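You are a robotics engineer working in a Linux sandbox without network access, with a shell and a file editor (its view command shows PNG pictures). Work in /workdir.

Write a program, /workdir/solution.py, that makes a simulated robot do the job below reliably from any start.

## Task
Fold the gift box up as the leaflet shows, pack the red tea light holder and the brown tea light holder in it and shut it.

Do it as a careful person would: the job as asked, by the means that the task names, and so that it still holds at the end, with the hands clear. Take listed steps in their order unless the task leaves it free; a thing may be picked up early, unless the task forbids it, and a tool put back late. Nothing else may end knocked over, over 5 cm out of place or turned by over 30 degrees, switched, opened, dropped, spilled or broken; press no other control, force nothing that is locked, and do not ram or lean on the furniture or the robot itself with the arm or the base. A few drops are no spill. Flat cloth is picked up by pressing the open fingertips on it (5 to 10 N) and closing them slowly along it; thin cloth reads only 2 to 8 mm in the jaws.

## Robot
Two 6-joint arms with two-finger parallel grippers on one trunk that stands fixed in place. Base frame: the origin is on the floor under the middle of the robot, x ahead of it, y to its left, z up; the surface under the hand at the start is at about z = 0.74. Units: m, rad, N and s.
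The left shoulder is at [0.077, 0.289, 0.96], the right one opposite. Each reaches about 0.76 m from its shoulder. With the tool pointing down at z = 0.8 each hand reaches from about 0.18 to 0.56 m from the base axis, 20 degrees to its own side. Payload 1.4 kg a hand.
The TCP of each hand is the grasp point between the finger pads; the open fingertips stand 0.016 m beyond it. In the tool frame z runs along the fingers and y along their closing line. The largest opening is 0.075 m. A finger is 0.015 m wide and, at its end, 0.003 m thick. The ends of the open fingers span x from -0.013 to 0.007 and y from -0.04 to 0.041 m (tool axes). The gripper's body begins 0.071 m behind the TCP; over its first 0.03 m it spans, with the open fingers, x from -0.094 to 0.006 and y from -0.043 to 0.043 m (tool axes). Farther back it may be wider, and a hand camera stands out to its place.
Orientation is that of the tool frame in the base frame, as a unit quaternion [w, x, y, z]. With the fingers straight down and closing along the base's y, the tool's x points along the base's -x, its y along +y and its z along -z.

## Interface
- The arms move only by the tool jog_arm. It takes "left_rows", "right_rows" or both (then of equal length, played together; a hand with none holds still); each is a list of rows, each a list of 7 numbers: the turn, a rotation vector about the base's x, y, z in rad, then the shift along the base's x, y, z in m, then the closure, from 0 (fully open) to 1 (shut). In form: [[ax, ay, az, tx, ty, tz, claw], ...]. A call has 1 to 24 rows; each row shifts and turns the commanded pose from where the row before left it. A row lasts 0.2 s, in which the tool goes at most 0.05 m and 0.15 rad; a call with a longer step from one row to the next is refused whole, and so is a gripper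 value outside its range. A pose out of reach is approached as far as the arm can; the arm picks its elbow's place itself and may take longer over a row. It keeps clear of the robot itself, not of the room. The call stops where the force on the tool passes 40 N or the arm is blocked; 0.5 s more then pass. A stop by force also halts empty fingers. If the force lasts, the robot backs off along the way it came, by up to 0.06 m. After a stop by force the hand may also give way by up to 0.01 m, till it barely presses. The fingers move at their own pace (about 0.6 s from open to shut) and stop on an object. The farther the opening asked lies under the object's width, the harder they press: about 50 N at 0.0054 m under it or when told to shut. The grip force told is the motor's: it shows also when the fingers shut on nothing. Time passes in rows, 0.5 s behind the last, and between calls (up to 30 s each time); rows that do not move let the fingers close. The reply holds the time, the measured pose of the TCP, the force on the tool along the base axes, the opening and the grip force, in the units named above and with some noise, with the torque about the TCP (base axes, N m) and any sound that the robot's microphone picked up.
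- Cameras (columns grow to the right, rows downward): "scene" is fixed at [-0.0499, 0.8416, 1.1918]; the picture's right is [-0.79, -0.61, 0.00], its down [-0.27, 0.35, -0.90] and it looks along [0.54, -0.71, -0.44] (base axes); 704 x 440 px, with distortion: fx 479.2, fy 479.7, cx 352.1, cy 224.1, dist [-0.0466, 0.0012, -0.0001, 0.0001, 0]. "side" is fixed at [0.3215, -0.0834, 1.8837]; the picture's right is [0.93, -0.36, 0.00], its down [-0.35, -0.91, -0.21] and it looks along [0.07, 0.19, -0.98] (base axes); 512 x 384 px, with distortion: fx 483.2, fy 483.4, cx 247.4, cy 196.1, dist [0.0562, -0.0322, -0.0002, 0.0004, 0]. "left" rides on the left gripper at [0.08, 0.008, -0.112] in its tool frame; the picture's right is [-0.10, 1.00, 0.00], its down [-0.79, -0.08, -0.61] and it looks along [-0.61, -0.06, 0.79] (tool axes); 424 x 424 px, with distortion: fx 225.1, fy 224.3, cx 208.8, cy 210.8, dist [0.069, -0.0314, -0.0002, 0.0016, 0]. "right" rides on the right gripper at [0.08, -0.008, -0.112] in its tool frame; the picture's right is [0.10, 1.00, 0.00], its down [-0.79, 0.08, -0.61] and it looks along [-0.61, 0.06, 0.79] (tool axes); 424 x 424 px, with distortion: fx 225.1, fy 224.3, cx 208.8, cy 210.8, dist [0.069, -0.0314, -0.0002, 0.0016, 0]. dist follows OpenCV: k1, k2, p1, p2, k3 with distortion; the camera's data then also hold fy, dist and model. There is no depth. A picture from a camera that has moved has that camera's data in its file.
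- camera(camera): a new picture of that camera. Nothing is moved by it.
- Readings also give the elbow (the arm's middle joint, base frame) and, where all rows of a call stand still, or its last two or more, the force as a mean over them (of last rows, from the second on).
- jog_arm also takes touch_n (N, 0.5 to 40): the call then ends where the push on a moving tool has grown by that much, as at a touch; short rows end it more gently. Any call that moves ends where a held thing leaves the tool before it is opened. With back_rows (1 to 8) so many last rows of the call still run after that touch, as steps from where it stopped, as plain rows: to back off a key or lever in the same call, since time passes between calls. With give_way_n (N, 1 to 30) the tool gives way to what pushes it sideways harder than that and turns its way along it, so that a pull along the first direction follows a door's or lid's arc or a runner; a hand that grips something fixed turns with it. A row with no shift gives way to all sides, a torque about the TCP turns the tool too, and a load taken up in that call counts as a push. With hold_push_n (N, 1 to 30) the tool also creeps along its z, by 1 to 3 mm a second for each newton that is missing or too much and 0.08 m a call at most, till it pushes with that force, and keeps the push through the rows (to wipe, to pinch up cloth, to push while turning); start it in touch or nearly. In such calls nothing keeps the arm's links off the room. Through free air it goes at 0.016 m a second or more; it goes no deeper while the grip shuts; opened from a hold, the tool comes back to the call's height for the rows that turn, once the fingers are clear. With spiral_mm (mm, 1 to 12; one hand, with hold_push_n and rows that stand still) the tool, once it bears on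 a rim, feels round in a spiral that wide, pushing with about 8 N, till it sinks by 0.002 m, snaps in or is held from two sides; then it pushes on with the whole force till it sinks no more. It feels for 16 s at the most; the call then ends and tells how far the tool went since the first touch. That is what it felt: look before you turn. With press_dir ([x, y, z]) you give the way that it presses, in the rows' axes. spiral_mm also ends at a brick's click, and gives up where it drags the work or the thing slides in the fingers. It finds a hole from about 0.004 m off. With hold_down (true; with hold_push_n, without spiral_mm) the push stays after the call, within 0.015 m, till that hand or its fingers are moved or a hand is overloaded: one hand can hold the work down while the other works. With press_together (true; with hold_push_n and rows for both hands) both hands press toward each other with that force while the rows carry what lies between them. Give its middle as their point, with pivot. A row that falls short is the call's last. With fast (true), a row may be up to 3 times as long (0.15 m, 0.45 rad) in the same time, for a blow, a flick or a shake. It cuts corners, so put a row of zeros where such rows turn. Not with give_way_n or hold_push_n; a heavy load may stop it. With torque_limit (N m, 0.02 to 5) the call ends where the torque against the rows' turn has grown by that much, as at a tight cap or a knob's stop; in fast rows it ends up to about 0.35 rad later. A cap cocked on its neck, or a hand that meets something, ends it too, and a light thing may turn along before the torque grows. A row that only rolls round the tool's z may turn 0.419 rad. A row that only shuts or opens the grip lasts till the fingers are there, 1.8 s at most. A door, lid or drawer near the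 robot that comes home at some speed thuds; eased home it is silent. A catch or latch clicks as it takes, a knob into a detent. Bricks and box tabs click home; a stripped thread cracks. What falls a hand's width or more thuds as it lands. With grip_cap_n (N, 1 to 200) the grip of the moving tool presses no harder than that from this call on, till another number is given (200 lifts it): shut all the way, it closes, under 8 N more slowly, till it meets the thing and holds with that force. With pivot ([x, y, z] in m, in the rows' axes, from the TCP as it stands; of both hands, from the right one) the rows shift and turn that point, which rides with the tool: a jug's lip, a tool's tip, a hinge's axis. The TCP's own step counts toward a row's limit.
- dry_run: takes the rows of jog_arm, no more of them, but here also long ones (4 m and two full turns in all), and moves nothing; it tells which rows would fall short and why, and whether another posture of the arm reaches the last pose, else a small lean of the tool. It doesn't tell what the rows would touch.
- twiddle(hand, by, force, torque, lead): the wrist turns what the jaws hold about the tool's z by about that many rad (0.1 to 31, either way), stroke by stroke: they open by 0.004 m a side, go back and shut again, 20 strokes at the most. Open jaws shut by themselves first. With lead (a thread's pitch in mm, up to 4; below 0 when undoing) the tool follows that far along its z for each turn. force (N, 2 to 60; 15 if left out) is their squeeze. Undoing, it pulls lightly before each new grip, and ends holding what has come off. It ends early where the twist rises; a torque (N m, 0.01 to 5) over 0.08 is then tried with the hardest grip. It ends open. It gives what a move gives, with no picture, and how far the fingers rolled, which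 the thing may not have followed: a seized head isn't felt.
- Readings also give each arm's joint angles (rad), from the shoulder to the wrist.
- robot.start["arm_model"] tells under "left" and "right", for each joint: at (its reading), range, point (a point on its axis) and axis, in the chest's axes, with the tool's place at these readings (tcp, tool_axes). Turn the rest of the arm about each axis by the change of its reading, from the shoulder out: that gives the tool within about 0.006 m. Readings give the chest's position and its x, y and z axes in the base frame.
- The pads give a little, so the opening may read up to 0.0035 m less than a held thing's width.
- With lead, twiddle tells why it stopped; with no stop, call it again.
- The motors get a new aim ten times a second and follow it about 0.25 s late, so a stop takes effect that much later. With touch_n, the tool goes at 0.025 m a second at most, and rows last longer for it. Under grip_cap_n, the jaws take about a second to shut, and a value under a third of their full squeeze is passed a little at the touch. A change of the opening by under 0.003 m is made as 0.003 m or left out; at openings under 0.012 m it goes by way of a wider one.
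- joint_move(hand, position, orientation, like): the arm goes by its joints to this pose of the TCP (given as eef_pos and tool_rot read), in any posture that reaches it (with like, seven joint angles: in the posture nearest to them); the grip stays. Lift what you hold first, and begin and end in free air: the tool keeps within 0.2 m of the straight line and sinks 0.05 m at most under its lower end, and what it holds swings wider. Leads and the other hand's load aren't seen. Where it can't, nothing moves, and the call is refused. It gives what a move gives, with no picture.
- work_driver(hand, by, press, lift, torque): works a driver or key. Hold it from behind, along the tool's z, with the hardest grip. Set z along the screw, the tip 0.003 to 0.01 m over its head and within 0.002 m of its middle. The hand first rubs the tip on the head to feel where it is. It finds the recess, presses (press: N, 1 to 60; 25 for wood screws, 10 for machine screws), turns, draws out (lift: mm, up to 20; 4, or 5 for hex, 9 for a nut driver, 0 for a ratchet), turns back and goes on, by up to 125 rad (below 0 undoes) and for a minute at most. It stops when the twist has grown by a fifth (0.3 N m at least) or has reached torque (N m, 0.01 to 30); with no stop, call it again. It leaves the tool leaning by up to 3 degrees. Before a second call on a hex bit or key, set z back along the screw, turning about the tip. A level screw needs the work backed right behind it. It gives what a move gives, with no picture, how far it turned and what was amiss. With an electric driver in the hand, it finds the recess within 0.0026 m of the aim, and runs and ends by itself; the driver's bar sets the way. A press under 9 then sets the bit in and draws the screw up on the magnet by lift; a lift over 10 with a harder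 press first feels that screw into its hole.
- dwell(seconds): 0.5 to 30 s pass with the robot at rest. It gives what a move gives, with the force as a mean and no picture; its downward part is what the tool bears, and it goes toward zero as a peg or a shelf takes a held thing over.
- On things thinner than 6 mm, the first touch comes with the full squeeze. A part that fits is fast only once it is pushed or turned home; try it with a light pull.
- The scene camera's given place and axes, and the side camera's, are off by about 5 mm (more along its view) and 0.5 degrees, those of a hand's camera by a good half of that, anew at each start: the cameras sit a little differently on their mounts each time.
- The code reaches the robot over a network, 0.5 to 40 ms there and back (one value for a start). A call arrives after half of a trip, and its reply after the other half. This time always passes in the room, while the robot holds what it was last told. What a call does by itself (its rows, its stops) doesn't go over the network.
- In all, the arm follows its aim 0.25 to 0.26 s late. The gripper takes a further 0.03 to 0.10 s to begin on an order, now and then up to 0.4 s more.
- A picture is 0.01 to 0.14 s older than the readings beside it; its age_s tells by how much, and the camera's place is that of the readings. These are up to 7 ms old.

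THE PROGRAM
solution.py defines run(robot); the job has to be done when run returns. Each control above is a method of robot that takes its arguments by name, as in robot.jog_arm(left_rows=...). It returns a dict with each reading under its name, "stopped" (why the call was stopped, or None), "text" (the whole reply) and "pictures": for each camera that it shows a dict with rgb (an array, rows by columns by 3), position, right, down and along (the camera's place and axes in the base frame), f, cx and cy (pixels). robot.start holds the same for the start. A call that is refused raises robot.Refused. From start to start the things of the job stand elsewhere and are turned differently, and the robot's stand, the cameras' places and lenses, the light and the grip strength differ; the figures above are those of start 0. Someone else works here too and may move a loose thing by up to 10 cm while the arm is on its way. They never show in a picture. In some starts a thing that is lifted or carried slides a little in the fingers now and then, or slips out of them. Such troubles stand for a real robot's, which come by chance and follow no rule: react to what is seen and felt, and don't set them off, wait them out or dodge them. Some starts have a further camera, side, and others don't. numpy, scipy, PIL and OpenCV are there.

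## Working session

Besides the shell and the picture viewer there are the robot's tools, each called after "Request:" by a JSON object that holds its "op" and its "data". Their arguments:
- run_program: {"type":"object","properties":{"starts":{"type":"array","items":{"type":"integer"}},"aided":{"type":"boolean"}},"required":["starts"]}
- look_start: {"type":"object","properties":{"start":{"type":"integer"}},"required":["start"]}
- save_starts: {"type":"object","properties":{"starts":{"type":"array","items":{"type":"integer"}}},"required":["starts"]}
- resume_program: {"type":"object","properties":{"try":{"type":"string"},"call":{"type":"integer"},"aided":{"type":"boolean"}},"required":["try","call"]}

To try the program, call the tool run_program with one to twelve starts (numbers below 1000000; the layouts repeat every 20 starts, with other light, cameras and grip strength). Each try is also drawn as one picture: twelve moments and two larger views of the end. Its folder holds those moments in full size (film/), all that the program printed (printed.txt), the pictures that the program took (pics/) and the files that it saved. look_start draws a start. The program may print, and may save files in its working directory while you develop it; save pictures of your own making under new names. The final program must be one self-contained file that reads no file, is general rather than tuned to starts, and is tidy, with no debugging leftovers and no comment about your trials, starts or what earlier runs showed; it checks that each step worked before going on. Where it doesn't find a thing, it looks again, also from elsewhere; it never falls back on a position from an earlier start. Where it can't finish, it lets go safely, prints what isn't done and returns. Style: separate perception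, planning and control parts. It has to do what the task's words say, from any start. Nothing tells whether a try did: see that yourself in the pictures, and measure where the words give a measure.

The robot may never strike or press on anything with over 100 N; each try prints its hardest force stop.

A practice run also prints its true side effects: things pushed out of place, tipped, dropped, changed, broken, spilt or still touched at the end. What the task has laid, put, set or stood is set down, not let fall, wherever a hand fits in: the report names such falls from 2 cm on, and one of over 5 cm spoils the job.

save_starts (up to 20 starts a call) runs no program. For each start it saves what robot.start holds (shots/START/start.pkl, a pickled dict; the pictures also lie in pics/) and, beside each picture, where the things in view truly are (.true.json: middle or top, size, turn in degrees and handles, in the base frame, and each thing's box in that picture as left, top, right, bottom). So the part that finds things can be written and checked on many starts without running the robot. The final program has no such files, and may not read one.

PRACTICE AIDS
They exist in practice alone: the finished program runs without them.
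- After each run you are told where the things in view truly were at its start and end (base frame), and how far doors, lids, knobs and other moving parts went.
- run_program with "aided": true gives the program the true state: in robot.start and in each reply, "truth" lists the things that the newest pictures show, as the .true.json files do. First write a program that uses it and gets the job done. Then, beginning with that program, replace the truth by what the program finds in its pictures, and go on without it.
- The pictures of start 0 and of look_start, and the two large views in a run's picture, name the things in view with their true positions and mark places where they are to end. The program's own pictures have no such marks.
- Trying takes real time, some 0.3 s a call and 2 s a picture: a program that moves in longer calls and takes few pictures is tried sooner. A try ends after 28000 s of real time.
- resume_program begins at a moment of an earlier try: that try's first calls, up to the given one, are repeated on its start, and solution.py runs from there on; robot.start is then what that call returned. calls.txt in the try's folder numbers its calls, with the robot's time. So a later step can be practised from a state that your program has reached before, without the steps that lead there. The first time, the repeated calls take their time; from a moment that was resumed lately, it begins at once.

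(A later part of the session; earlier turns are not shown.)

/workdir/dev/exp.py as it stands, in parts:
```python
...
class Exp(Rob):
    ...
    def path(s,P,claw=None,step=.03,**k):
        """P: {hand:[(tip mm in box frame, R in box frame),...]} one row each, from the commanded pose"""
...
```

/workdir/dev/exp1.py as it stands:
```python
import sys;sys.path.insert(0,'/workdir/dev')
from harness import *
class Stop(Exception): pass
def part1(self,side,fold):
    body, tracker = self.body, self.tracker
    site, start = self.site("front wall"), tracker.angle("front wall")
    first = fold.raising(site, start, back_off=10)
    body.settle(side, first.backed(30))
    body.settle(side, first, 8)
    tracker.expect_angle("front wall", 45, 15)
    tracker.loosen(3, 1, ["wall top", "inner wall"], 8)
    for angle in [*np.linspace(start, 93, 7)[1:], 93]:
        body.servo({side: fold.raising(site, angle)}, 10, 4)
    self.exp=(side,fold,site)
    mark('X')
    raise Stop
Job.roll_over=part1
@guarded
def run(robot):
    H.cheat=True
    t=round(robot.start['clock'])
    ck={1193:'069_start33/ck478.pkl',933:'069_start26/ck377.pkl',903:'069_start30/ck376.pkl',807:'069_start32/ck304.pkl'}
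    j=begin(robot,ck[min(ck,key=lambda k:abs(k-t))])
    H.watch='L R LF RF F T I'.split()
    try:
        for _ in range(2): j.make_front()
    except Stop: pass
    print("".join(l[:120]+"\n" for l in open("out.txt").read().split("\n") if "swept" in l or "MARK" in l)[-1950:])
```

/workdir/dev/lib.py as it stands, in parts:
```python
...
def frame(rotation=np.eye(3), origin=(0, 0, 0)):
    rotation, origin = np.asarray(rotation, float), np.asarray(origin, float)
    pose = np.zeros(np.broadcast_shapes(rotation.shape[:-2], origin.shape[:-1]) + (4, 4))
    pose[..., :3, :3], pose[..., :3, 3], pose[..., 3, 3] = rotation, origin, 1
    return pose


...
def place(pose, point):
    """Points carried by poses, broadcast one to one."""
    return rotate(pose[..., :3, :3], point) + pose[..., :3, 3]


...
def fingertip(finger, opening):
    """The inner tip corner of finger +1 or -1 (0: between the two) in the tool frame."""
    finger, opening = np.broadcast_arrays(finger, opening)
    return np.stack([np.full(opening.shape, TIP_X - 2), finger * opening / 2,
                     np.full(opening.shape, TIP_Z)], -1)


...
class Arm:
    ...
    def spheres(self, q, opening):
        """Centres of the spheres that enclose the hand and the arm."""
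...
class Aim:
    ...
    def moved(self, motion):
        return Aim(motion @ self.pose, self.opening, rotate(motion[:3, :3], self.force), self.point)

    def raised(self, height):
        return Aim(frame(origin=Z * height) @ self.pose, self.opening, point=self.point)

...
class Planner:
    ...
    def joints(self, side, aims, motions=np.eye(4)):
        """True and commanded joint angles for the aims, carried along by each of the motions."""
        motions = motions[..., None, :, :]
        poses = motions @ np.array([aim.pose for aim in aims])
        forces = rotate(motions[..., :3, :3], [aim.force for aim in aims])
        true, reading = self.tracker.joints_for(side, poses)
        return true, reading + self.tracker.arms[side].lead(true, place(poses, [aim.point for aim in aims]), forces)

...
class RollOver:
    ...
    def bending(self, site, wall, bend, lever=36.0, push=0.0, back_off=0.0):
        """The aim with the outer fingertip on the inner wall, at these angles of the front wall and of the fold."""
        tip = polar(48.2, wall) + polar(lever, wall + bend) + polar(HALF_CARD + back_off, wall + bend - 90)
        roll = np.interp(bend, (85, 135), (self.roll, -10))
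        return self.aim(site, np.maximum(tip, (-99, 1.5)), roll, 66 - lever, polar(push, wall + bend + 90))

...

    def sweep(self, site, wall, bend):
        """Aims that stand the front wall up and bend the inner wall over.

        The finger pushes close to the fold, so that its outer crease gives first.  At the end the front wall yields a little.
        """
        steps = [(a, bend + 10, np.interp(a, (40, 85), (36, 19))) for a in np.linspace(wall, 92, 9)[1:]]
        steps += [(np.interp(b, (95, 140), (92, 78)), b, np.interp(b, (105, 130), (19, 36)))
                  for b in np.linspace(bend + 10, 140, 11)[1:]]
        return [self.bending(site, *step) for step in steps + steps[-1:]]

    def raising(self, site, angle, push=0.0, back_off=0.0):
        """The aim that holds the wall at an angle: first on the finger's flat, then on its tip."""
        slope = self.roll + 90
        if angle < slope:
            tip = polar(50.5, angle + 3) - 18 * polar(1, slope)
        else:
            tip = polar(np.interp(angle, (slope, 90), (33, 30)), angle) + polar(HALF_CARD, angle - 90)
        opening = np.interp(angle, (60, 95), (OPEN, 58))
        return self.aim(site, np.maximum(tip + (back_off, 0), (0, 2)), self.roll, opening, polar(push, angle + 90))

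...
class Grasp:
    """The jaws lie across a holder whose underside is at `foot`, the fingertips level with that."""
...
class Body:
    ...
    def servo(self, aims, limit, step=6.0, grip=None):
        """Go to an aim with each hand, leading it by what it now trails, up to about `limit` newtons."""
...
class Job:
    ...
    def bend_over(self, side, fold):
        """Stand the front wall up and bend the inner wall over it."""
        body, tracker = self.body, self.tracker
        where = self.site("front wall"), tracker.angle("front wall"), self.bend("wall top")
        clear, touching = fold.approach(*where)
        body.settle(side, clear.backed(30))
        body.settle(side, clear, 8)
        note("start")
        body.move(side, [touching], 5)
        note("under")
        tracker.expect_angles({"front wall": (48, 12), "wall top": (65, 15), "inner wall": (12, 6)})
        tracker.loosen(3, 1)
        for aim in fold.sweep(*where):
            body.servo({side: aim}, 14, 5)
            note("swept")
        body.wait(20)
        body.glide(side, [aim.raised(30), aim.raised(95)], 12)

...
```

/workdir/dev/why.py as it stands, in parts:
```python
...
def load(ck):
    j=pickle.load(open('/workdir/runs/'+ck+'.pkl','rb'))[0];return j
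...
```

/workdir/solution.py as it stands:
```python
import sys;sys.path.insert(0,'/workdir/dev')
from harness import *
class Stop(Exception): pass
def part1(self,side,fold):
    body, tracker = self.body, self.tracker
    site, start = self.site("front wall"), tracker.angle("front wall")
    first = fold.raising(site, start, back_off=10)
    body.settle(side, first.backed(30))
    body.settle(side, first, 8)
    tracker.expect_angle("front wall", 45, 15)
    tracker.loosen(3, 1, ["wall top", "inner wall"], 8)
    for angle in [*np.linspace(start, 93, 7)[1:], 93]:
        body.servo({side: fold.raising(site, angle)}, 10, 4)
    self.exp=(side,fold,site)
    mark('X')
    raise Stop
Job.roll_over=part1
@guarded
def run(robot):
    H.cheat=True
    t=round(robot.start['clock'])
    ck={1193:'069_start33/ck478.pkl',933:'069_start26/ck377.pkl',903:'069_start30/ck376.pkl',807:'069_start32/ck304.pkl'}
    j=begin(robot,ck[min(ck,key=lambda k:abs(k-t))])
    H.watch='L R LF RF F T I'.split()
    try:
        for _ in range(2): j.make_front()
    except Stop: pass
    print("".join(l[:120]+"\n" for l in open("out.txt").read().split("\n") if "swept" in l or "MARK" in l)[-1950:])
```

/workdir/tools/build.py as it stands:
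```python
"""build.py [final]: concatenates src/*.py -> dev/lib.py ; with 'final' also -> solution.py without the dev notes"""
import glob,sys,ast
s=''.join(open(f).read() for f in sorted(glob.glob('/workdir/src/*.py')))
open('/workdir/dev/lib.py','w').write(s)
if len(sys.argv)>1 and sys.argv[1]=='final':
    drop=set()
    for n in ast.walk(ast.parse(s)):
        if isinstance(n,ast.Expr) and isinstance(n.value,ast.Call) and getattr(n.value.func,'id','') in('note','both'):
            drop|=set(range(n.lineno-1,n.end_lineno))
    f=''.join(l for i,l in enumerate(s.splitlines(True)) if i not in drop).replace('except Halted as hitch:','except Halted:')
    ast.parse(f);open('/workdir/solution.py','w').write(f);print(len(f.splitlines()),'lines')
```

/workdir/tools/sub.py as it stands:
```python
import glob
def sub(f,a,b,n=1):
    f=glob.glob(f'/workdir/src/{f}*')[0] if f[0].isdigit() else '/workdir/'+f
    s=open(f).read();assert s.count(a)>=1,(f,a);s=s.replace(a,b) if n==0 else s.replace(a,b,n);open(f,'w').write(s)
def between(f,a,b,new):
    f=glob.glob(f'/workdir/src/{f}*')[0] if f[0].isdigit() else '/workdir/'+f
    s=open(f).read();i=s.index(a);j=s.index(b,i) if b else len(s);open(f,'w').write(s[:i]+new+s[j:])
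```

Request:
{"op": "resume_program", "data": {"try": "069_start30", "call": 376, "aided": true}}

```text
start 30: the program ran to its end; ended at 1055 s after 78 calls; force stops 0; side effects: none; picture: runs/077_start30/film.png
truly, at the start (base frame, m): gift box middle [0.28, 0.261, 0.741], turned 2.0 degrees; tea light holder middle [0.249, -0.044, 0.749], turned -63.0 degrees; gift box inside top [0.28, 0.263, 0.743], turned 2.0 degrees; tea light holder middle [0.464, -0.034, 0.749], turned 18.0 degrees; pepper mill leaflet middle [0.533, -0.408, 0.887], turned -90.0 degrees; mill foot middle [0.405, -0.408, 0.827], turned -90.0 degrees; mill knob middle [0.355, -0.288, 0.75], turned -90.0 degrees; mill collar middle [0.255, -0.288, 0.748], turned -90.0 degrees; gift box back wall middle [0.277, 0.367, 0.741], turned to -0.0 degrees (shut 90.0, open 0.0); gift box right back ear middle [0.388, 0.369, 0.741], turned to 0.0 degrees (shut 90.0, open 0.0); gift box lid middle [0.275, 0.467, 0.741], turned to 0.0 degrees (shut 90.0, open 0.0); mill barrel middle [0.39, -0.613, 0.775], turned -90.0 degrees; mill head middle [0.335, -0.193, 0.759], turned -90.0 degrees; gift box right lid wing middle [0.375, 0.473, 0.741], turned to 0.0 degrees (shut 90.0, open 0.0); gift box leaflet middle [0.533, 0.252, 0.887], turned -90.0 degrees; gift box left back ear middle [0.167, 0.363, 0.741], turned to 0.0 degrees (shut 90.0, open 0.0)
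truly, at the end (base frame, m): gift box middle [0.32, 0.132, 0.741], turned 0.0 degrees; tea light holder middle [0.261, -0.395, 0.749], turned -93.0 degrees; gift box inside top [0.32, 0.134, 0.743], turned 0.0 degrees; gift box inner wall middle [0.319, 0.044, 0.8], turned to 33.3 degrees (shut 90.0, open 0.0); gift box wall top middle [0.319, 0.023, 0.783], turned to 57.2 degrees (shut 90.0, open 0.0); gift box front wall middle [0.319, 0.036, 0.761], turned to 53.2 degrees (shut 90.0, open 0.0); gift box right front ear middle [0.379, 0.051, 0.768], turned to 83.9 degrees (shut 90.0, open 0.0); gift box left front ear middle [0.259, 0.051, 0.768], turned to 83.2 degrees (shut 90.0, open 0.0); gift box right side middle [0.408, 0.132, 0.766], turned to 85.3 degrees (shut 90.0, open 0.0); pyramid post middle [0.29, 0.642, 0.8], turned -90.0 degrees; gift box left side middle [0.23, 0.133, 0.766], turned to 84.0 degrees (shut 90.0, open 0.0); gift box lid flap middle [0.32, 0.435, 0.742], turned to 0.0 degrees (shut 90.0, open 0.0); pyramid post middle [0.29, 0.702, 0.8], turned -90.0 degrees; gift box right back ear middle [0.381, 0.214, 0.768], turned to 83.5 degrees (shut 90.0, open 0.0); turned tree middle [0.195, 0.677, 0.765], turned -90.0 degrees; gift box left back ear middle [0.257, 0.214, 0.768], turned to 83.3 degrees (shut 90.0, open 0.0)
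truly, parts that move: gift box back wall turns from 90 (shut) to 0 (open) degrees: -0 at the start, -0 to 0.2 on the way, 0 at the end; gift box right back ear turns from 90 (shut) to 0 (open) degrees: 0 at the start, 0 to 83.6 on the way, 83.5 at the end; gift box lid turns from 90 (shut) to 0 (open) degrees: 0 at the start, -0.2 to 0 on the way, -0 at the end; gift box right lid wing turns from 90 (shut) to 0 (open) degrees: 0 at the start, 0 to 0.2 on the way, 0.2 at the end; gift box left back ear turns from 90 (shut) to 0 (open) degrees: 0 at the start, 0 to 83.4 on the way, 83.3 at the end; gift box right front ear turns from 90 (shut) to 0 (open) degrees: 83.2 at the start, 83.1 to 121.5 on the way, 83.9 at the end; gift box right side turns from 90 (shut) to 0 (open) degrees: 85.4 at the start, 82.2 to 90.4 on the way, 85.3 at the end; gift box left front ear turns from 90 (shut) to 0 (open) degrees: 82.9 at the start, 82.9 to 117.8 on the way, 83.2 at the end

408 swept | r [ -0.6 -53.7  57.2] F[  1   4 -26] f25 w31 g0 | R83 L83 T61 I24 F93 LF116 RF118
409 swept | r [ -0.6 -53.6  57. ] F[  2   3 -28] f27 w31 g0 | R84 L84 T63 I23 F92 LF116 RF118
410 swept | r [  0.5 -55.1  56.8] F[  3   3 -29] f28 w31 g0 | R84 L84 T64 I23 F92 LF116 RF118
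429 swept | r [ -1.5 -92.7  66.9] F[1 0 0] f3 w37 g0 | R85 L84 T48 I16 F58 LF84 RF84
430 swept | r [ -0.3 -85.8  66.4] F[1 0 0] f3 w37 g0 | R84 L83 T51 I16 F63 LF85 RF85
431 swept | r [ -0.6 -82.   64.7] F[ 1  1 -1] f3 w40 g0 | R84 L83 T54 I17 F65 LF85 RF86
432 swept | r [ -0.2 -77.8  63.3] F[ 1  1 -2] f4 w43 g0 | R84 L83 T58 I18 F68 LF85 RF86
433 swept | r [ -0.2 -73.4  61.8] F[ 1  0 -2] f5 w43 g0 | R84 L83 T60 I18 F72 LF86 RF87
434 swept | r [ -0.  -70.   60.6] F[ 1  0 -2] f4 w46 g0 | R84 L82 T64 I19 F74 LF86 RF87
435 swept | r [ -0.  -66.9  58.9] F[ 1  0 -2] f5 w46 g0 | R84 L82 T66 I20 F77 LF87 RF87
436 swept | r [  0.4 -61.6  57.2] F[ 1  0 -2] f6 w46 g0 | R84 L83 T66 I20 F82 LF93 RF88
437 swept | r [  1.4 -60.7  56.6] F[ 1  1 -3] f10 w46 g0 | R84 L83 T66 I21 F84 LF95 RF90
438 swept | r [  0.2 -58.6  55.9] F[ 1  1 -4] f4 w46 g0 | R84 L83 T66 I22 F85 LF97 RF92
439 swept | r [  0.7 -55.9  52.7] F[ 1 -1 -5] f7 w46 g0 | R86 L86 T70 I24 F88 LF100 RF94
440 swept | r [  2.1 -57.9  51.7] F[ 1 -1 -7] f7 w46 g0 | R86 L86 T74 I24 F86 LF97 RF92
441 swept | r [  1.3 -58.6  49.8] F[ 1 -2 -7] f10 w46 g0 | R87 L88 T78 I26 F84 LF94 RF89
442 swept | r [  2.  -57.9  45.5] F[ 1 -2 -8] f8 w42 g0 | R89 L89 T87 I29 F85 LF89 RF89
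443 swept | r [  1.9 -57.7  41.7] F[ 1 -3 -8] f11 w37 g0 | R90 L90 T90 I33 F86 LF89 RF89
444 swept | r [  1.5 -58.3  33.9] F[ 0 -3 -8] f8 w34 g0 | R90 L90 T98 I46 F88 LF90 RF90
445 swept | r [  1.7 -58.1  23.4] F[ 0 -3 -7] f6 w30 g0 | R90 L90 T97 I59 F89 LF90 RF90
446 swept | r [  1.8 -58.2  23. ] F[ 0 -4 -6] f9 w30 g0 | R90 L90 T97 I59 F89 LF90 RF90
447 swept | r [  2. -58.  23.] F[ 0 -5 -5] f6 w30 g0 | R90 L90 T97 I59 F89 LF90 RF90
```

```bash
cd /workdir; grep swept runs/077_start30/out.txt | head -17 | cut -c1-110; awk '/^BLANK/,/^$/' src/20_box.py | head -5; grep -n "ear" src/20_box.py | head
```

```text
392 swept | r [  -2.2 -165.    20.6] F[0 1 1] f2 w30 g0 | R85 L84 T6 I18 F6 LF83 RF83
393 swept | r [  -1.7 -155.1   39.7] F[1 1 2] f6 w30 g1 | R85 L84 T10 I23 F15 LF83 RF83
394 swept | r [  -1.5 -143.7   56.6] F[1 2 2] f4 w30 g1 | R85 L84 T10 I23 F28 LF83 RF83
395 swept | r [  -1.  -130.1   68.1] F[1 4 0] f2 w33 g1 | R85 L84 T12 I26 F38 LF83 RF83
396 swept | r [  -0.7 -109.5   77.4] F[ 1  3 -1] f3 w36 g0 | R85 L84 T12 I25 F54 LF83 RF84
397 swept | r [  3.7 -96.   74.3] F[ 0  3 -1] f3 w42 g0 | R84 L83 T10 I22 F66 LF85 RF86
398 swept | r [ -0.5 -85.4  67.6] F[ 0  2 -1] f4 w46 g0 | R84 L82 T8 I19 F78 LF87 RF88
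399 swept | r [ -0.2 -71.5  67.4] F[ 0  3 -1] f4 w46 g1 | R84 L82 T8 I19 F91 LF91 RF91
400 swept | r [ -0.1 -70.3  67.1] F[ 0  4 -2] f5 w45 g0 | R84 L82 T10 I20 F91 LF91 RF91
401 swept | r [ -0.3 -68.4  66.5] F[ 0  6 -4] f7 w45 g0 | R83 L82 T12 I23 F91 LF97 RF99
402 swept | r [ -0.5 -63.7  66.2] F[ 0  7 -7] f9 w48 g0 | R83 L82 T17 I27 F93 LF108 RF113
403 swept | r [ -0.3 -58.5  62.7] F[ 1  7 -8] f9 w48 g0 | R83 L82 T36 I27 F93 LF114 RF122
404 swept | r [ -0.3 -56.   57.3] F[ 1  6 -9] f11 w48 g0 | R82 L82 T55 I27 F93 LF115 RF121
405 swept | r [  0.1 -55.8  56.9] F[  1   6 -12] f16 w48 g0 | R82 L82 T56 I26 F93 LF115 RF120
406 swept | r [ -0.3 -54.8  57.2] F[  1   4 -15] f17 w48 g0 | R82 L82 T57 I26 F93 LF115 RF118
407 swept | r [ -0.1 -54.9  57.1] F[  1   4 -20] f19 w38 g0 | R82 L83 T59 I25 F93 LF115 RF117
408 swept | r [ -0.6 -53.7  57.2] F[  1   4 -26] f25 w31 g0 | R83 L83 T61 I24 F93 LF116 RF118
BLANK = Blank()
4:# card, the lid towards +y.  "near" parts lie towards -x, "far" parts towards +x.
35:    for end, way in (("near", -1), ("far", 1)):
39:                ("front ear", end + " side", (111, -78.3), (0, -1),
41:                ("back ear", end + " side", (111, 78.3), (0, 1),
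```

```bash
cd /workdir; cat > /tmp/e.py <<'E'
from sub import *
between('50','    def sweep(self, site, wall, bend):','    def raising(self, site, angle','''    def sweep(self, site, wall, bend):
        """Aims that stand the front wall up and bend the inner wall over.

        The finger pushes close to the fold, so that its outer crease gives first.  Once that has begun,
        the front wall is let back, which leaves the sides free to come upright as the fold meets the ears.
        """
        bends = np.linspace(bend + 10, 138, 13)
        walls = np.interp(bends, (64, 78), (92, 80))
        steps = [(a, bends[0], np.interp(a, (40, 80), (36, 19))) for a in np.linspace(wall, walls[0], 9)[1:-1]]
        steps += zip(walls, bends, np.interp(bends, (105, 130), (19, 36)))
        return [self.bending(site, *step) for step in steps + steps[-1:]]

''')
sub('70','body.servo({side: aim}, 14, 5)','body.servo({side: aim}, 11, 5)')
E
PYTHONPATH=tools python3 /tmp/e.py; python3 tools/build.py; cp dev/exp1.py solution.py
```

```text
(no output)
```

Request:
{"op": "resume_program", "data": {"try": "069_start30", "call": 376, "aided": true}}

```text
start 30: the program ran to its end; ended at 1005 s after 59 calls; force stops 0; side effects: gift is still touched; gift front is still touched; picture: runs/078_start30/film.png
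truly, at the start (base frame, m): gift box middle [0.28, 0.261, 0.741], turned 2.0 degrees; tea light holder middle [0.249, -0.044, 0.749], turned -63.0 degrees; gift box inside top [0.28, 0.263, 0.743], turned 2.0 degrees; tea light holder middle [0.464, -0.034, 0.749], turned 18.0 degrees; pepper mill leaflet middle [0.533, -0.408, 0.887], turned -90.0 degrees; mill foot middle [0.405, -0.408, 0.827], turned -90.0 degrees; mill knob middle [0.355, -0.288, 0.75], turned -90.0 degrees; mill collar middle [0.255, -0.288, 0.748], turned -90.0 degrees; gift box back wall middle [0.277, 0.367, 0.741], turned to -0.0 degrees (shut 90.0, open 0.0); gift box right back ear middle [0.388, 0.369, 0.741], turned to 0.0 degrees (shut 90.0, open 0.0); gift box lid middle [0.275, 0.467, 0.741], turned to 0.0 degrees (shut 90.0, open 0.0); mill barrel middle [0.39, -0.613, 0.775], turned -90.0 degrees; mill head middle [0.335, -0.193, 0.759], turned -90.0 degrees; gift box right lid wing middle [0.375, 0.473, 0.741], turned to 0.0 degrees (shut 90.0, open 0.0); gift box leaflet middle [0.533, 0.252, 0.887], turned -90.0 degrees; gift box left back ear middle [0.167, 0.363, 0.741], turned to 0.0 degrees (shut 90.0, open 0.0)
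truly, at the end (base frame, m): gift box middle [0.32, 0.132, 0.741], turned 0.0 degrees; tea light holder middle [0.261, -0.395, 0.749], turned -93.0 degrees; gift box inside top [0.32, 0.134, 0.743], turned 0.0 degrees; gift box wall top middle [0.32, 0.05, 0.792], turned to 55.1 degrees (shut 90.0, open 0.0); gift box inner wall middle [0.32, 0.076, 0.796], turned to 32.3 degrees (shut 90.0, open 0.0); gift box front wall middle [0.32, 0.049, 0.766], turned to 85.8 degrees (shut 90.0, open 0.0); gift box back wall middle [0.32, 0.238, 0.741], turned to 0.2 degrees (shut 90.0, open 0.0); gift box left back ear middle [0.257, 0.214, 0.769], turned to 83.3 degrees (shut 90.0, open 0.0); gift box right front ear middle [0.38, 0.054, 0.769], turned to 89.6 degrees (shut 90.0, open 0.0); gift box right back ear middle [0.383, 0.213, 0.768], turned to 83.5 degrees (shut 90.0, open 0.0); gift box left front ear middle [0.259, 0.054, 0.769], turned to 90.9 degrees (shut 90.0, open 0.0); gift box left side middle [0.23, 0.132, 0.765], turned to 82.4 degrees (shut 90.0, open 0.0); gift box right side middle [0.409, 0.132, 0.765], turned to 83.7 degrees (shut 90.0, open 0.0); gift box lid middle [0.32, 0.338, 0.742], turned to -0.2 degrees (shut 90.0, open 0.0); gift box left lid wing middle [0.22, 0.342, 0.742], turned to 0.3 degrees (shut 90.0, open 0.0); gift box right lid wing middle [0.421, 0.341, 0.742], turned to 0.2 degrees (shut 90.0, open 0.0)
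truly, parts that move: gift box back wall turns from 90 (shut) to 0 (open) degrees: -0 at the start, -0 to 0.2 on the way, 0.2 at the end; gift box right back ear turns from 90 (shut) to 0 (open) degrees: 0 at the start, 0 to 83.6 on the way, 83.5 at the end; gift box lid turns from 90 (shut) to 0 (open) degrees: 0 at the start, -0.2 to 0 on the way, -0.2 at the end; gift box right lid wing turns from 90 (shut) to 0 (open) degrees: 0 at the start, 0 to 0.2 on the way, 0.2 at the end; gift box left back ear turns from 90 (shut) to 0 (open) degrees: 0 at the start, 0 to 83.4 on the way, 83.3 at the end; gift box right front ear turns from 90 (shut) to 0 (open) degrees: 83.2 at the start, 83.1 to 119 on the way, 89.6 at the end; gift box right side turns from 90 (shut) to 0 (open) degrees: 85.4 at the start, 82.5 to 90.1 on the way, 83.7 at the end; gift box left front ear turns from 90 (shut) to 0 (open) degrees: 82.9 at the start, 82.9 to 112.7 on the way, 90.9 at the end
-1.8 -165.3   20.9] F[0 1 0] f4 w30 g0 | R85 L84 T6 I19 F6 LF83 RF83
391 swept | r [  -1.1 -154.4   40. ] F[0 1 2] f4 w30 g1 | R85 L84 T11 I24 F14 LF83 RF83
392 swept | r [  -1.  -144.7   54.6] F[0 2 2] f5 w30 g1 | R85 L84 T11 I24 F26 LF83 RF83
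393 swept | r [  -0.7 -127.    71. ] F[0 3 1] f2 w33 g1 | R85 L84 T12 I25 F41 LF83 RF83
394 swept | r [  -0.4 -111.7   78.4] F[ 0  4 -2] f4 w36 g0 | R85 L84 T11 I25 F53 LF83 RF84
395 swept | r [  0.8 -97.7  68.3] F[ 0  3 -2] f3 w42 g1 | R84 L83 T9 I21 F67 LF85 RF86
396 swept | r [  0.1 -84.   67.2] F[ 0  3 -1] f4 w46 g0 | R84 L82 T8 I20 F80 LF88 RF88
397 swept | r [  0.1 -71.4  67.4] F[ 0  2 -1] f7 w46 g0 | R84 L82 T8 I20 F90 LF90 RF90
398 swept | r [ -0.1 -70.9  67.3] F[ 0  3 -3] f11 w45 g0 | R84 L82 T8 I20 F91 LF91 RF91
399 swept | r [  0.2 -68.7  67. ] F[ 0  5 -5] f6 w45 g0 | R83 L82 T11 I22 F91 LF95 RF96
400 swept | r [ -0.2 -65.   65.5] F[ 0  6 -6] f12 w45 g0 | R83 L82 T15 I26 F92 LF106 RF108
401 swept | r [ -0.2 -61.7  65.4] F[ 0  7 -8] f9 w48 g0 | R83 L82 T21 I28 F93 LF112 RF119
402 swept | r [  0.2 -60.1  64. ] F[ 0  5 -8] f9 w48 g0 | R83 L82 T27 I28 F93 LF113 RF119
403 swept | r [  0.8 -60.4  63.8] F[ 1  3 -9] f10 w48 g0 | R82 L82 T28 I28 F93 LF110 RF114
404 swept | r [  1.  -61.3  64.2] F[  1   1 -12] f12 w48 g0 | R83 L82 T28 I28 F92 LF101 RF103
405 swept | r [  2.  -59.9  59.6] F[  1  -1 -13] f12 w48 g0 | R83 L82 T52 I28 F89 LF95 RF94
406 swept | r [  2.3 -63.3  54.3] F[  1  -2 -13] f13 w44 g0 | R86 L86 T72 I29 F84 LF89 RF89
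407 swept | r [  2.3 -62.9  50.3] F[  1  -2 -15] f16 w36 g0 | R89 L89 T86 I28 F84 LF89 RF89
408 swept | r [  2.5 -61.5  48.1] F[  0  -2 -17] f16 w29 g0 | R90 L90 T89 I33 F86 LF89 RF89
409 swept | r [  3.2 -56.7  35.9] F[  1  -3 -14] f12 w29 g0 | R90 L90 T98 I50 F88 LF90 RF90
410 swept | r [  6.1 -54.7  22. ] F[ 1 -4 -9] f10 w29 g0 | R90 L90 T98 I59 F89 LF90 RF90
435 === MARK X t 1005 RB84 LB83 R84 L82 T55 I32 F86 LF91 RF90 (320, 132, 0, 0.0, 0)
```

```bash
cd /workdir; W=130 tools/k 069_start32 425 2000 | grep -vE "raised|start|under|fold|down|slip" | sed -E 's/ [LR]F9[0-9]//g' | head -40
```

```text
426 squeezed | r [2.3 -76.2 4.9] F[0 2 -2] f4 w8 g57 | F90 I109 T72
427 eased 0 | r [5.1 -72.7 2.7] F[0 2 -1] f3 w16 g2 | F90 I108 T70
429 squeezed | r [6.4 -76.2 3.2] F[-1 3 -2] f4 w8 g57 | F90 I110 T70
430 eased 0 | r [6.9 -73.1 2.8] F[0 2 -2] f3 w16 g0 | F90 I108 T70
432 squeezed | r [7.2 -76. 3.4] F[-1 3 -3] f5 w8 g57 | F90 I110 T70
433 eased 0 | r [8. -72.4 2.7] F[-1 2 -3] f4 w16 g2 | F90 I109 T70
435 squeezed | r [8.6 -76. 3.2] F[-1 3 -2] f4 w8 g57 | F90 I110 T70
436 eased 0 | r [8.3 -72.5 2.7] F[-1 2 -1] f3 w16 g0 | F90 I109 T70
438 squeezed | r [8.4 -75.7 3.1] F[-1 2 -1] f5 w8 g57 | F90 I110 T70
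439 eased 0 | r [8.2 -72.2 3. ] F[-1 2 0] f3 w16 g1 | F90 I109 T70
445 look r q0.94/0.98 j[5 -6 0] F=91~(90) T=87~(70) I=-4~(108) L=80(88) LF=100~(90) RF=82(90) err [-5 -1 1]
447 look r q0.82/0.96 j[0 -2 2] F=89~(90) T=92~(70) I=-3~(108) LF=81~(90) RF=82(90) err [-6 1 1]
450 look l q0.75/0.98 j[1 0 -1] F=85~(90) T=82~(70) I=8(108) L=80(88) LF=81(90) RF=82(90) err [-6 1 1]
452 look l q0.51/0.98 j[0 0 0] F=85~(90) T=82~(70) I=8(108) L=80(88) LF=81(90) RF=82(90) err [-6 1 1]
454 look l q0.63/0.94 j[1 -2 0] F=62~(90) T=97~(70) I=8(108) L=81(88) LF=81(90) err [-7 3 1]
454 plan right 0.7 RollOver(-1, p12, a0, r-42) [-0. 55.2 2.5] | l [-17.5 46.7 233.3] f4 w75 g0 | F90 I108 T70
456 look l q0.92/0.98 j[0 -1 2] F=62~(90) T=97~(70) I=8(108) LF=81(90) RF=82(90) err [-7 3 1]
463 look r q0.81/0.95 j[0 0 -1] F=89~(90) T=71~(70) I=9(108) LF=82(90) RF=82(90) err [-7 4 1]
488 squeezed | r [3.1 -80.7 4.1] F[0 3 -2] f5 w8 g57 | F90 I109 T71
489 eased 0 | r [3.7 -76.7 3.6] F[0 2 -1] f4 w16 g2 | F90 I108 T70
491 squeezed | r [4.8 -80.1 4.3] F[0 3 -2] f5 w8 g57 | F90 I112 T68
492 eased 0 | r [5. -77.5 3.6] F[0 2 -1] f6 w14 g8 | F89 I103 T71
494 squeezed | r [5.6 -79.9 3.8] F[-1 3 -2] f5 w8 g39 | F90 I111 T69
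495 eased 0 | r [5.9 -77. 3.8] F[0 2 -2] f4 w15 g4 | F89 I101 T71
497 squeezed | r [7.5 -79.9 3.8] F[-1 3 -3] f6 w8 g58 | F90 I111 T69
498 eased 0 | r [7.8 -76.7 3.7] F[-1 2 -3] f5 w14 g8 | F89 I102 T72
500 squeezed | r [8.6 -79.7 4.1] F[-1 3 -2] f6 w8 g44 | F90 I110 T71
501 eased 0 | r [8.6 -76. 3.4] F[-1 2 -1] f4 w16 g3 | F90 I109 T70
507 look r q0.88/0.95 j[5 -2 -2] F=90~(90) T=74~(70) I=-4~(108) LF=82(90) RF=82(90) err [-6 2 0]
510 look l q0.68/0.96 j[-1 2 -2] F=85(90) T=47~(70) I=2(108) LF=80(90) RF=80(90) err [-5 1 0]
512 look l q0.78/0.98 j[3 -1 -1] F=84(90) T=82(70) I=3(108) LF=80(90) RF=80(90) err [-6 1 0]
512 plan right 0.7 RollOver(-1, p12, a0, r-42) [-0. 55.2 2.5] | l [-49.5 -90.5 148.8] f6 w75 g0 | F90 I108 T70
514 look l q0.88/0.98 j[0 -2 3] F=84(90) T=46~(70) I=3(108) LF=80(90) RF=80(90) err [-6 2 0]
520 look r q0.69/0.92 j[-1 -2 2] F=85(90) T=10~(70) I=3(108) LF=81(90) RF=81(90) err [-6 3 0]
540 HALT row 1 (right hand): the held thing left the tool | l [2.1 58.3 4.1] f1 w0 g32 | F90 I109 T71
540 HALT row 1 (right hand): the held thing left the tool | l [2.1 58.3 4.1] f1 w0 g32 | F90 I109 T71
540 HITCH row 1 (right hand): the held thing left the tool | l [2.1 58.3 4.1] f1 w0 g32 | F90 I109 T71
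549 look l q0.66/0.93 j[1 13 -2] F=62~(53) T=10~(53) I=15~(64) RF=102~(85) err [-8 2 1]
549 plan right 0.7 RollOver(-1, p12, a0, r-42) [-0. 54.8 4. ] | l [-16.4 63.2 234.7] f4 w75 g0 | F53 I64 T53
551 look l q0.78/0.97 j[-1 1 1] F=43~(53) T=10~(53) I=9~(64) RF=88~(85) err [-8 1 1]
```

```bash
cd /workdir; grep -n "def observe_either" -A28 src/30_tracker.py; grep -n "def expect_angles" -B12 -A22 src/30_tracker.py
```

```text
513:    def observe_either(self, view, guesses, search):
514-        """Observe a view under each of some guesses at the angles and keep the best; tells whether it fits."""
515-        start, outcomes = (self.state, self.covariance, self.correction, self.unsure), []
516-        for guess in guesses:
517-            self.state, self.covariance, self.correction, self.unsure = deepcopy(start)
518-            self.expect_angles(guess)
519-            merit = self.observe(view, search) * self.quality * overlap(view, self.panel_poses())
520-            outcomes.append((merit, self.state, self.covariance, self.correction, self.unsure))
521-        merit, *best = max(outcomes, key=lambda outcome: outcome[0])
522-        self.state, self.covariance, self.correction, self.unsure = best if merit > 0.5 else start
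523-        self.recent, view.pose = [], self.camera_pose(view)
524-        return merit > 0.5
525-
526-    def discover(self, views):
527-        """Find the flat blank in some views, trying it both ways round; tells whether most of them bear it out."""
528-        self.expect_box(frame(origin=(340, 100, 0)), 30, 6)
529-        showing = sorted((view for view in views if view.card.sum() > 4000), key=lambda view: -view.card.sum())
530-        motions = [search_box(views, self.panel_poses(), 300, np.arange(-90, 90, 6) + half) for half in (0, 180)]
531-        outcomes = []
532-        for motion in motions:
533-            trial = deepcopy(self)
534-            trial.expect_box(motion @ self.box, 30, 6)
535-            outcomes.append((sum(trial.observe(view, search=70) * trial.quality for view in showing), trial))
536-        merit, best = max(outcomes, key=lambda outcome: outcome[0])
537-        self.state, self.covariance, self.correction = best.state, best.covariance, best.correction
538-        return merit > max(0.45 * len(showing), 1.2)
539-
540-    def doubt_after(self, view, names):
541-        """The greatest doubt about the named angles that a view from these joint readings would leave."""
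325-        return np.degrees(np.sqrt(self.covariance[i, i]))
326-
327-    def _restart(self, indices, values, spreads):
328-        self.state[indices] = values
329-        self.covariance[indices, :] = self.covariance[:, indices] = 0
330-        self.covariance[indices, indices] = np.square(spreads)
331-
332-    def expect_angle(self, name, degrees, spread):
333-        self._restart([3 + BLANK.index[name]], np.radians(degrees), np.radians(spread))
334-        self.unsure.pop(name, None)
335-        self._disturb([name], spread)
336-
337:    def expect_angles(self, guess):
338-        for name, (degrees, spread) in guess.items():
339-            self.expect_angle(name, degrees, spread)
340-
341-    def expect_box(self, pose, millimetres, degrees):
342-        self._restart([0, 1, 2], (*pose[:2, 3], np.arctan2(pose[1, 0], pose[0, 0])),
343-                      (millimetres, millimetres, np.radians(degrees)))
344-
345-    def _widen(self, millimetres, degrees, names=(), spread=0.0):
346-        indices = [0, 1, 2] + [3 + BLANK.index[name] for name in names]
347-        self.covariance[indices, indices] += np.r_[millimetres, millimetres,
348-                                                   np.radians([degrees] + [spread] * len(names))] ** 2
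349-
350-    def _disturb(self, names, spread):
351-        self.recent = []
352-        self.unsure.update({name: (self.angle(name), spread) for name in names if spread >= 4})
353-
354-    def loosen(self, millimetres, degrees, names=(), spread=0.0):
355-        """Allow for the box having shifted, and the named panels having turned."""
356-        self._widen(millimetres, degrees, names, spread)
357-        self._disturb(names, spread)
358-
359-    def hand_pose(self, side, reading):
```

```bash
cd /workdir; awk '/^class Planner/,/^@dataclass/' src/50_planning.py; awk '/^class Grasp/,0' src/50_planning.py | head -90
```

```text
class Planner:
    """Rates aims by how much room the arm has there: 1 is ample, 0 just touches a limit."""

    def __init__(self, tracker):
        self.tracker, self.room = tracker, Room()

    def joints(self, side, aims, motions=np.eye(4)):
        """True and commanded joint angles for the aims, carried along by each of the motions."""
        motions = motions[..., None, :, :]
        poses = motions @ np.array([aim.pose for aim in aims])
        forces = rotate(motions[..., :3, :3], [aim.force for aim in aims])
        true, reading = self.tracker.joints_for(side, poses)
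        return true, reading + self.tracker.arms[side].lead(true, place(poses, [aim.point for aim in aims]), forces)

    def room_at(self, side, true, commanded, openings):
        arm = self.tracker.arms[side]
        room = (np.minimum(arm.margin(commanded), arm.margin(true)) - 0.03) / 0.12
        fit = room > 0
        openings = np.broadcast_to(openings, room.shape)[fit]
        guard = (body_clearance(arm.spheres(commanded[fit], openings)) - 4) / 20
        things = (self.room.clearance(arm.spheres(true[fit], openings)) - SPHERE_RADII).min(-1) / 15
        room[fit] = np.minimum(room[fit], np.minimum(guard, things))
        return np.minimum(room, 1.0)

    def card(self, touched=(), poses=None):
        """A search tree of points on the raised panels, but for the named ones."""
        poses = self.tracker.panel_poses() if poses is None else poses
        panels = np.r_[BLANK.face_panel, BLANK.edge_panel]
        points = place(poses[panels], np.r_[BLANK.face_point, BLANK.edge_point])
        kept = ~np.isin(panels, [BLANK.index[name] for name in touched]) & (points[:, 2] > TABLE + 8)
        return cKDTree(np.r_[points[kept], np.zeros((1, 3))])

    @staticmethod
    def card_room(card, poses, openings):
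        """Room between the hand and the table or the card."""
        centres = carry(poses, hand_spheres(openings))
        radii = SPHERE_RADII[:centres.shape[-2]]
        room = np.minimum((centres[..., 2] - radii - TABLE)[..., radii > 10].min(-1),
                          (card.query(centres, distance_upper_bound=60)[0] - radii).min(-1))
        return (room + 2) / 8

    def rate_card_room(self, options, touched=(), poses=None, spare=0.0):
        """Limit the options' room to what the card leaves, and drop those that are left with none."""
        card = self.card(touched, poses)
        for option in options:
            room = self.card_room(card, np.array([aim.pose for aim in option.aims]), [aim.opening for aim in option.aims])
            option.room = min(option.room, room.min() - spare)
        return [option for option in options if option.room > 0.15]

    def merits(self, side, options, motions=np.eye(4)):
        """For each motion of the box and each option, the least room along its aims less its cost."""
        aims = [aim for option in options for aim in option.aims]
        room = self.room_at(side, *self.joints(side, aims, motions), [aim.opening for aim in aims])
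        tips = np.array([carry(aim.pose, fingertip([-1, 1], aim.opening)) for aim in aims])
        inside = place(motions[..., None, None, :, :], tips)[..., 0].min(-1) - self.room.front
        room = np.where([aim.force[2] < -5 for aim in aims], np.minimum(room, inside / 20 - 0.2), room)
        starts = np.cumsum([0] + [len(option.aims) for option in options[:-1]])
        room = np.minimum(np.minimum.reduceat(room, starts, -1), [option.room for option in options])
        return np.where(room > 0.15, room - [option.cost for option in options], -np.inf)

    def _swept(self, side, options, motion):
        """For each option, the arm's spheres at its aims, both as they truly are and as they are commanded."""
        aims = [aim for option in options for aim in option.aims]
        spheres = self.tracker.arms[side].spheres(np.array(self.joints(side, aims, motion)), [a.opening for a in aims])
        return spheres.reshape(2, len(options), -1, *spheres.shape[-2:]).swapaxes(0, 1)

    def choose(self, works, helps=None, motion=np.eye(4), sides=SIDES, to_beat=-np.inf):
        """The best plan for the box as it stands, or as it would stand after a motion."""
        best = Plan(to_beat)
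        for side in sides if works and helps != [] else ():
            merits = self.merits(side, works, motion)
            if helps is None:
                best = max(best, Plan(merits.max(), side, works[merits.argmax()]), key=lambda plan: plan.merit)
                continue
            help_merits = self.merits(other(side), helps, motion)
            ranked = [k for k in np.argsort(-help_merits)[:120] if help_merits[k] > best.merit]
            if not ranked or merits.max() <= best.merit:
                continue
            helpers = self._swept(other(side), [helps[k] for k in ranked], motion)
            for i in np.argsort(-merits)[:25]:
                if merits[i] <= best.merit:
                    break
                worker = self._swept(side, [works[i]], motion)[0]
                apart = arm_clearance(worker[:, :, None], helpers[:, :, None]).min((1, 2, 3))
                together = np.minimum(merits[i], help_merits[ranked]) - np.maximum(1 - apart / 50, 0)
                together[apart < 15] = -np.inf
                if together.max() > best.merit:
                    best = Plan(together.max(), side, works[i], helps[ranked[together.argmax()]])
        return best

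    def still_fits(self, plan, name):
        """Whether a stroke that was planned earlier still has room."""
        site = BLANK.crease_frame(self.tracker.panel_poses(), name)
        option = Option(plan.work.choice, plan.work.choice.key_aims(site)[:len(plan.work.aims)])
        return self.merits(plan.side, [option])[0] > 0

    def route(self, side, reading, aim, opening, others):
        """Aims that lead through free air from the present joint readings to the aim, and their room.

        The straight way in joint space is compared with many that pass through two via points.
        """
        arm, card = self.tracker.arms[side], self.card()
        ends = np.array([self.tracker.hand_pose(side, reading), aim.pose])
        goal = self.tracker.joints_for(side, aim.pose)[1]
        chance = np.random.default_rng(0)
        shifts = chance.normal(size=(160, 2, 3)) * (80, 80, 110) * chance.random((160, 1, 1))
        shifts[..., 2] = abs(shifts[..., 2])
        shifts[:8] = np.arange(8)[:, None, None] * 25 * Z
        vias = self.tracker.joints_for(side, frame(origin=shifts) @ ends)[1]
        vias = vias[~np.isnan(vias).any((1, 2))]
        if not len(vias):
            return [], -np.inf
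        paths = np.concatenate([np.linspace(reading, vias[:, 0], 5), np.linspace(vias[:, 0], vias[:, 1], 21)[1:],
                                np.linspace(vias[:, 1], goal, 5)[1:]]).swapaxes(0, 1)
        poses = self.tracker.hand_pose(side, paths)
        spheres = arm.spheres(paths, opening)
        apart = cKDTree(others).query(spheres, k=6)
        room = np.min([self.room_at(side, paths + self.tracker.state[Tracker.OFFSETS[side]], paths, opening),
                       self.card_room(card, frame(origin=-10 * Z) @ poses, opening),
                       (poses[..., 2, 3] - ends[:, 2, 3].min() + 18) / 12], 0)
        room += np.maximum(0.5 - room[:, :1], 0) * np.clip(1.6 - np.arange(29) / 5, 0, 1)
        room += np.maximum(1 - room[:, -1:], 0) * (np.arange(29) > 24)
        apart = ((apart[0] - np.tile(SPHERE_RADII, 2)[apart[1]]).min(-1) - SPHERE_RADII + 10).min(-1) / 25
        room = np.minimum(np.minimum(room, apart), 1)[:, 1:].min(1)
        best = np.argmax(room - np.linalg.norm(np.diff(poses[..., :3, 3], axis=1), axis=-1).sum(1) / 1000)
        kept = paths[best, [*range(4, 25, 2), 28]]
        kept = kept[np.r_[abs(np.diff(kept, axis=0)).max(1) > 1e-3, True]]
        return [Aim(pose, aim.opening) for pose in self.tracker.hand_pose(side, kept)], room[best]


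@dataclass
class Grasp:
    """The jaws lie across a holder whose underside is at `foot`, the fingertips level with that."""

    foot: np.ndarray
    yaw: float
    pitch: float

    PADS = np.array([-2.0, 0.0, 8.0])
    PITCHES = (0, -14, 14, -27, 27, -38, 38)
    HOVER = 80.0
    LOOSE = 67.0

    def aim(self, opening, press=0.0):
        rotation = spin(Z, self.yaw) @ attitude(1, 0, self.pitch)
        origin = self.foot + 10 * Z - rotate(rotation, self.PADS)
        return Aim(frame(rotation, origin), opening, -press * Z, self.PADS)


def grasp_options(planner, spots, pitch, opening, yaws=24):
    """Ways for the hand to stand at one of some spots, each given with its cost, holding a holder there."""
    options = []
    for (foot, cost), yaw in product(spots, np.arange(yaws) * 360 / yaws):
        grasp = Grasp(foot, yaw, pitch)
        aim = grasp.aim(opening, 3)
        options.append(Option(grasp, [aim.raised(grasp.HOVER), aim], cost + abs(pitch) / 150))
    return planner.rate_card_room(options, spare=0.2)


def carry_plan(planner, foot, spots):
    """The best way for one hand to take a holder to one of some spots; the setting down is the plan's help."""
    best = Plan()
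    for pitch in Grasp.PITCHES:
        if best.merit >= 1 - abs(pitch) / 150:
            break
        picks, sets = grasp_options(planner, [(foot, 0)], pitch, OPEN), None
        for side in SIDES:
            pick = planner.choose(picks, sides=[side])
            if pick.merit > best.merit:
                sets = grasp_options(planner, spots, pitch, Grasp.LOOSE) if sets is None else sets
                put = planner.choose(sets, sides=[side])
                if min(pick.merit, put.merit) > best.merit:
                    best = Plan(min(pick.merit, put.merit), side, pick.work, put.work)
    return best


def box_spots(tracker, packed):
    """Places for a holder on the box's floor, clear of the walls and of those already packed."""
    spots = [(place(tracker.box, (way * x, y, HALF_CARD)), abs(x - 38) / 100 + abs(y - 5) / 200)
             for way, x, y in product((-1, 1), (38, 44, 30), (5, 22, -10))]
    return [spot for spot in spots if all(np.linalg.norm(spot[0] - holder.foot) > 68 for holder in packed)]


def distances_from_box(tracker, points, motion=np.eye(4)):
    """How far points of the table lie from the ground that the box covers, now and after a motion."""
    edges = place(tracker.panel_poses()[BLANK.edge_panel], BLANK.edge_point)
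    hull = cv2.convexHull(np.float32(np.r_[edges, carry(motion, edges)][:, :2]))
    return -np.array([cv2.pointPolygonTest(hull, tuple(point[:2]), True) for point in points])


def table_spots(planner, motion=np.eye(4)):
    """Free places for a holder on the table, each with its distance from the box, the nearest first."""
    feet = np.array(list(product(np.arange(planner.room.front + 45, 540, 25), range(-420, 200, 25), [TABLE])))
    apart = distances_from_box(planner.tracker, feet, motion)
    free = (apart > 50) & (planner.room.clearance(feet) > 48)
    return sorted(zip(feet[free], apart[free]), key=lambda spot: spot[1])


def viewing_options(target, distances=(450, 410, 370), leans=(0, 12, 24)):
    """Ways for a hand to stand above a point so that its camera has it in the clear."""
    options, sight = [], rotate(spin(-Y, 14), Z)
    for (rotation, _), distance in product(leaning(leans, 12, 6), distances):
        eye = target - rotate(rotation, sight) * distance
        aim = Aim(frame(rotation, eye - rotate(rotation, CAMERA)), OPEN)
        cost = abs(distances[0] - distance) / 300 + (1 + rotation[0, 0]) / 3 + 1 + rotate(rotation, sight)[2]
        options.append(Option(None, [aim], cost))
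    return options


def inspection_plan(planner, names, lenses, hands, tried):
    """The view that tells most about the named panels, near to where the hands are and unlike those tried."""
    tracker, poses, best = planner.tracker, planner.tracker.panel_poses(), Plan()
    chosen = np.isin(BLANK.edge_panel, [BLANK.index[name] for name in names])
    target = (2 * place(poses[BLANK.edge_panel], BLANK.edge_point)[chosen].mean(0) + poses[0, :3, 3]) / 3
    options = [option for option in viewing_options(target, (270, 330), (0, 18, 32))
               if option.aims[0].pose[2, 3] > TABLE + 105]
    options = planner.rate_card_room(options, spare=2)
    places = np.array([option.aims[0].pose for option in options])
    eyes = place(places, CAMERA)
    alike = sum(np.maximum(1 - np.linalg.norm(eyes - eye, axis=1) / 160, 0) for eye in tried)
    for side in SIDES:
```

```bash
cd /workdir; export OMP_NUM_THREADS=1 OPENBLAS_NUM_THREADS=1; cat dev/why.py | head -12; cat > /tmp/w.py <<'E'
import sys;sys.path.insert(0,'/workdir/dev')
from why import *
j=load('069_start24/ck116')
j=j[0] if isinstance(j,tuple) else j
pl=j.planner;R=pl.room
g=Grasp(np.array([510.8,-115.5,740.]),90.,-14)
a=g.aim(OPEN).raised(80)
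for M in (np.eye(4),frame(origin=(477.4,-121.7,852)-place(a.pose,fingertip(0,0.)))):
    q=pl.joints('right',[a.moved(M)])[0][0]
    s=j.body.arms['right'].spheres(q,OPEN);k=np.argsort(-(s[:,0]+SPHERE_RADII))[:4]
    print([(int(i),s[i].round(),SPHERE_RADII[i]) for i in k],len(s))
for r in ['069_start24/ck116','069_start26/ck377','069_start27/ck421','069_start29/ck459','069_start30/ck376','069_start32/ck304','069_start33/ck478','069_start35/ck303']:
    j=load(r);j=j[0] if isinstance(j,tuple) else j;R=j.planner.room
    foot=R.x[::-1][(R.heights[::-1]==0).argmax(0)]
    print(r,R.front,foot[60:300:8].astype(int))
E
python3 /tmp/w.py
```

```text
"""why no room: per limit, the best option's room"""
import sys,pickle;sys.path.insert(0,'/workdir/dev')
from harness import *
lib.note=lambda *a:0
def load(ck):
    j=pickle.load(open('/workdir/runs/'+ck+'.pkl','rb'))[0];return j
def parts(pl,side,o,motion=np.eye(4)):
    arm=pl.tracker.arms[side];tr,cm=pl.joints(side,o.aims,motion);w=np.array([a.opening for a in o.aims])
    if np.isnan(cm).any(): return None
    tips=np.array([carry(motion@a.pose,fingertip([-1,1],a.opening)) for a in o.aims])[...,0].min(-1)-pl.room.front
    return dict(lim=(np.minimum(arm.margin(cm),arm.margin(tr))-.03)/.12,guard=(body_clearance(arm.spheres(cm,w))-4)/20,things=(pl.room.clearance(arm.spheres(tr,w))-SPHERE_RADII).min(-1)/15,
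       edge=np.where([a.force[2]<-5 for a in o.aims],tips/20-.2,9),card=np.array([o.room]))
[(35, array([ 573.,  -91., 1033.]), np.float64(48.0)), (11, array([581., -59., 919.]), np.float64(14.0)), (31, array([ 580., -174.,  919.]), np.float64(14.0)), (19, array([ 576., -116.,  973.]), np.float64(13.0))] 45
[(35, array([ 542.,  -96., 1064.]), np.float64(48.0)), (11, array([550., -65., 950.]), np.float64(14.0)), (31, array([ 550., -180.,  950.]), np.float64(14.0)), (19, array([ 546., -123., 1004.]), np.float64(13.0))] 45
069_start24/ck116 125.0 [455 455 455 455 455 455 455 575 575 575 575 575 575 455 455 460 455 455 455 460 455 455 455 540 570 570 560 570 570 570]
069_start26/ck377 220.0 [550 555 550 555 560 565 565 680 685 680 680 685 675 565 565 565 560 555 555 550 550 550 545 590 680 680 680 665 685 680]
069_start27/ck421 135.0 [470 475 470 465 465 465 470 590 585 585 580 580 570 455 450 450 445 440 440 435 430 430 425 425 550 550 495 540 540 540]
069_start29/ck459 165.0 [505 505 500 510 510 510 510 625 625 630 630 625 625 510 510 510 510 510 510 510 510 510 515 625 630 625 615 630 630 630]
069_start30/ck376 137.5 [470 465 465 465 465 465 465 465 580 580 580 580 580 580 460 460 460 460 460 460 460 460 460 460 460 570 575 575 575 575]
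069_start32/ck304 165.0 [510 505 505 620 630 630 625 625 620 505 505 510 510 510 505 510 510 510 510 620 620 620 625 630 615 620 620 620 590 390]
069_start33/ck478 135.0 [460 460 460 460 460 460 460 575 575 570 570 570 570 450 450 450 450 450 450 445 445 445 445 450 560 560 555 550 555 555]
069_start35/ck303 220.0 [565 565 565 685 690 685 690 690 680 575 575 575 575 570 570 575 570 575 570 570 690 690 690 690 690 695 690 690 570 480]
```

```bash
cd /workdir; cat runs/0[5-7]*/out.txt | grep " HALT " | sed -E 's/^[0-9]+ HALT //; s/ \|.*//; s/row [0-9]+//; s/[0-9.]+/N/g' | cut -c1-170 | sort | uniq -c | sort -rn | head -20
```

```text
    817  (row N: the arm would meet the robot's body; short by N m and N rad)
     61  (row N: joint N at its end (N is at the shoulder); short by N m and N rad)
     53 stopped in  (left hand): the arm was blocked (hand on something outside); the commanded pose is now the measured one
     28 stopped in  (right hand): the arm was blocked (forearm on something outside); the commanded pose is now the measured one
     14 stopped in  (right hand): the held thing left the tool; the commanded pose is now the measured one
     11 stopped in  (left hand): the force on the tool passed its limit at N N (the readings are from after the stop); the commanded pose is now the measured one
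      7 an aim is out of reach
      5 stopped in  (left hand): the arm was blocked; the commanded pose is now the measured one
      4 stopped in  (right hand): the force on the tool passed its limit at N N (the readings are from after the stop); the commanded pose is now the measured one
      2 stopped in  (left hand): the held thing left the tool; the commanded pose is now the measured one
      1 stopped in  (right hand): the arm was blocked (hand on something outside); the commanded pose is now the measured one
```

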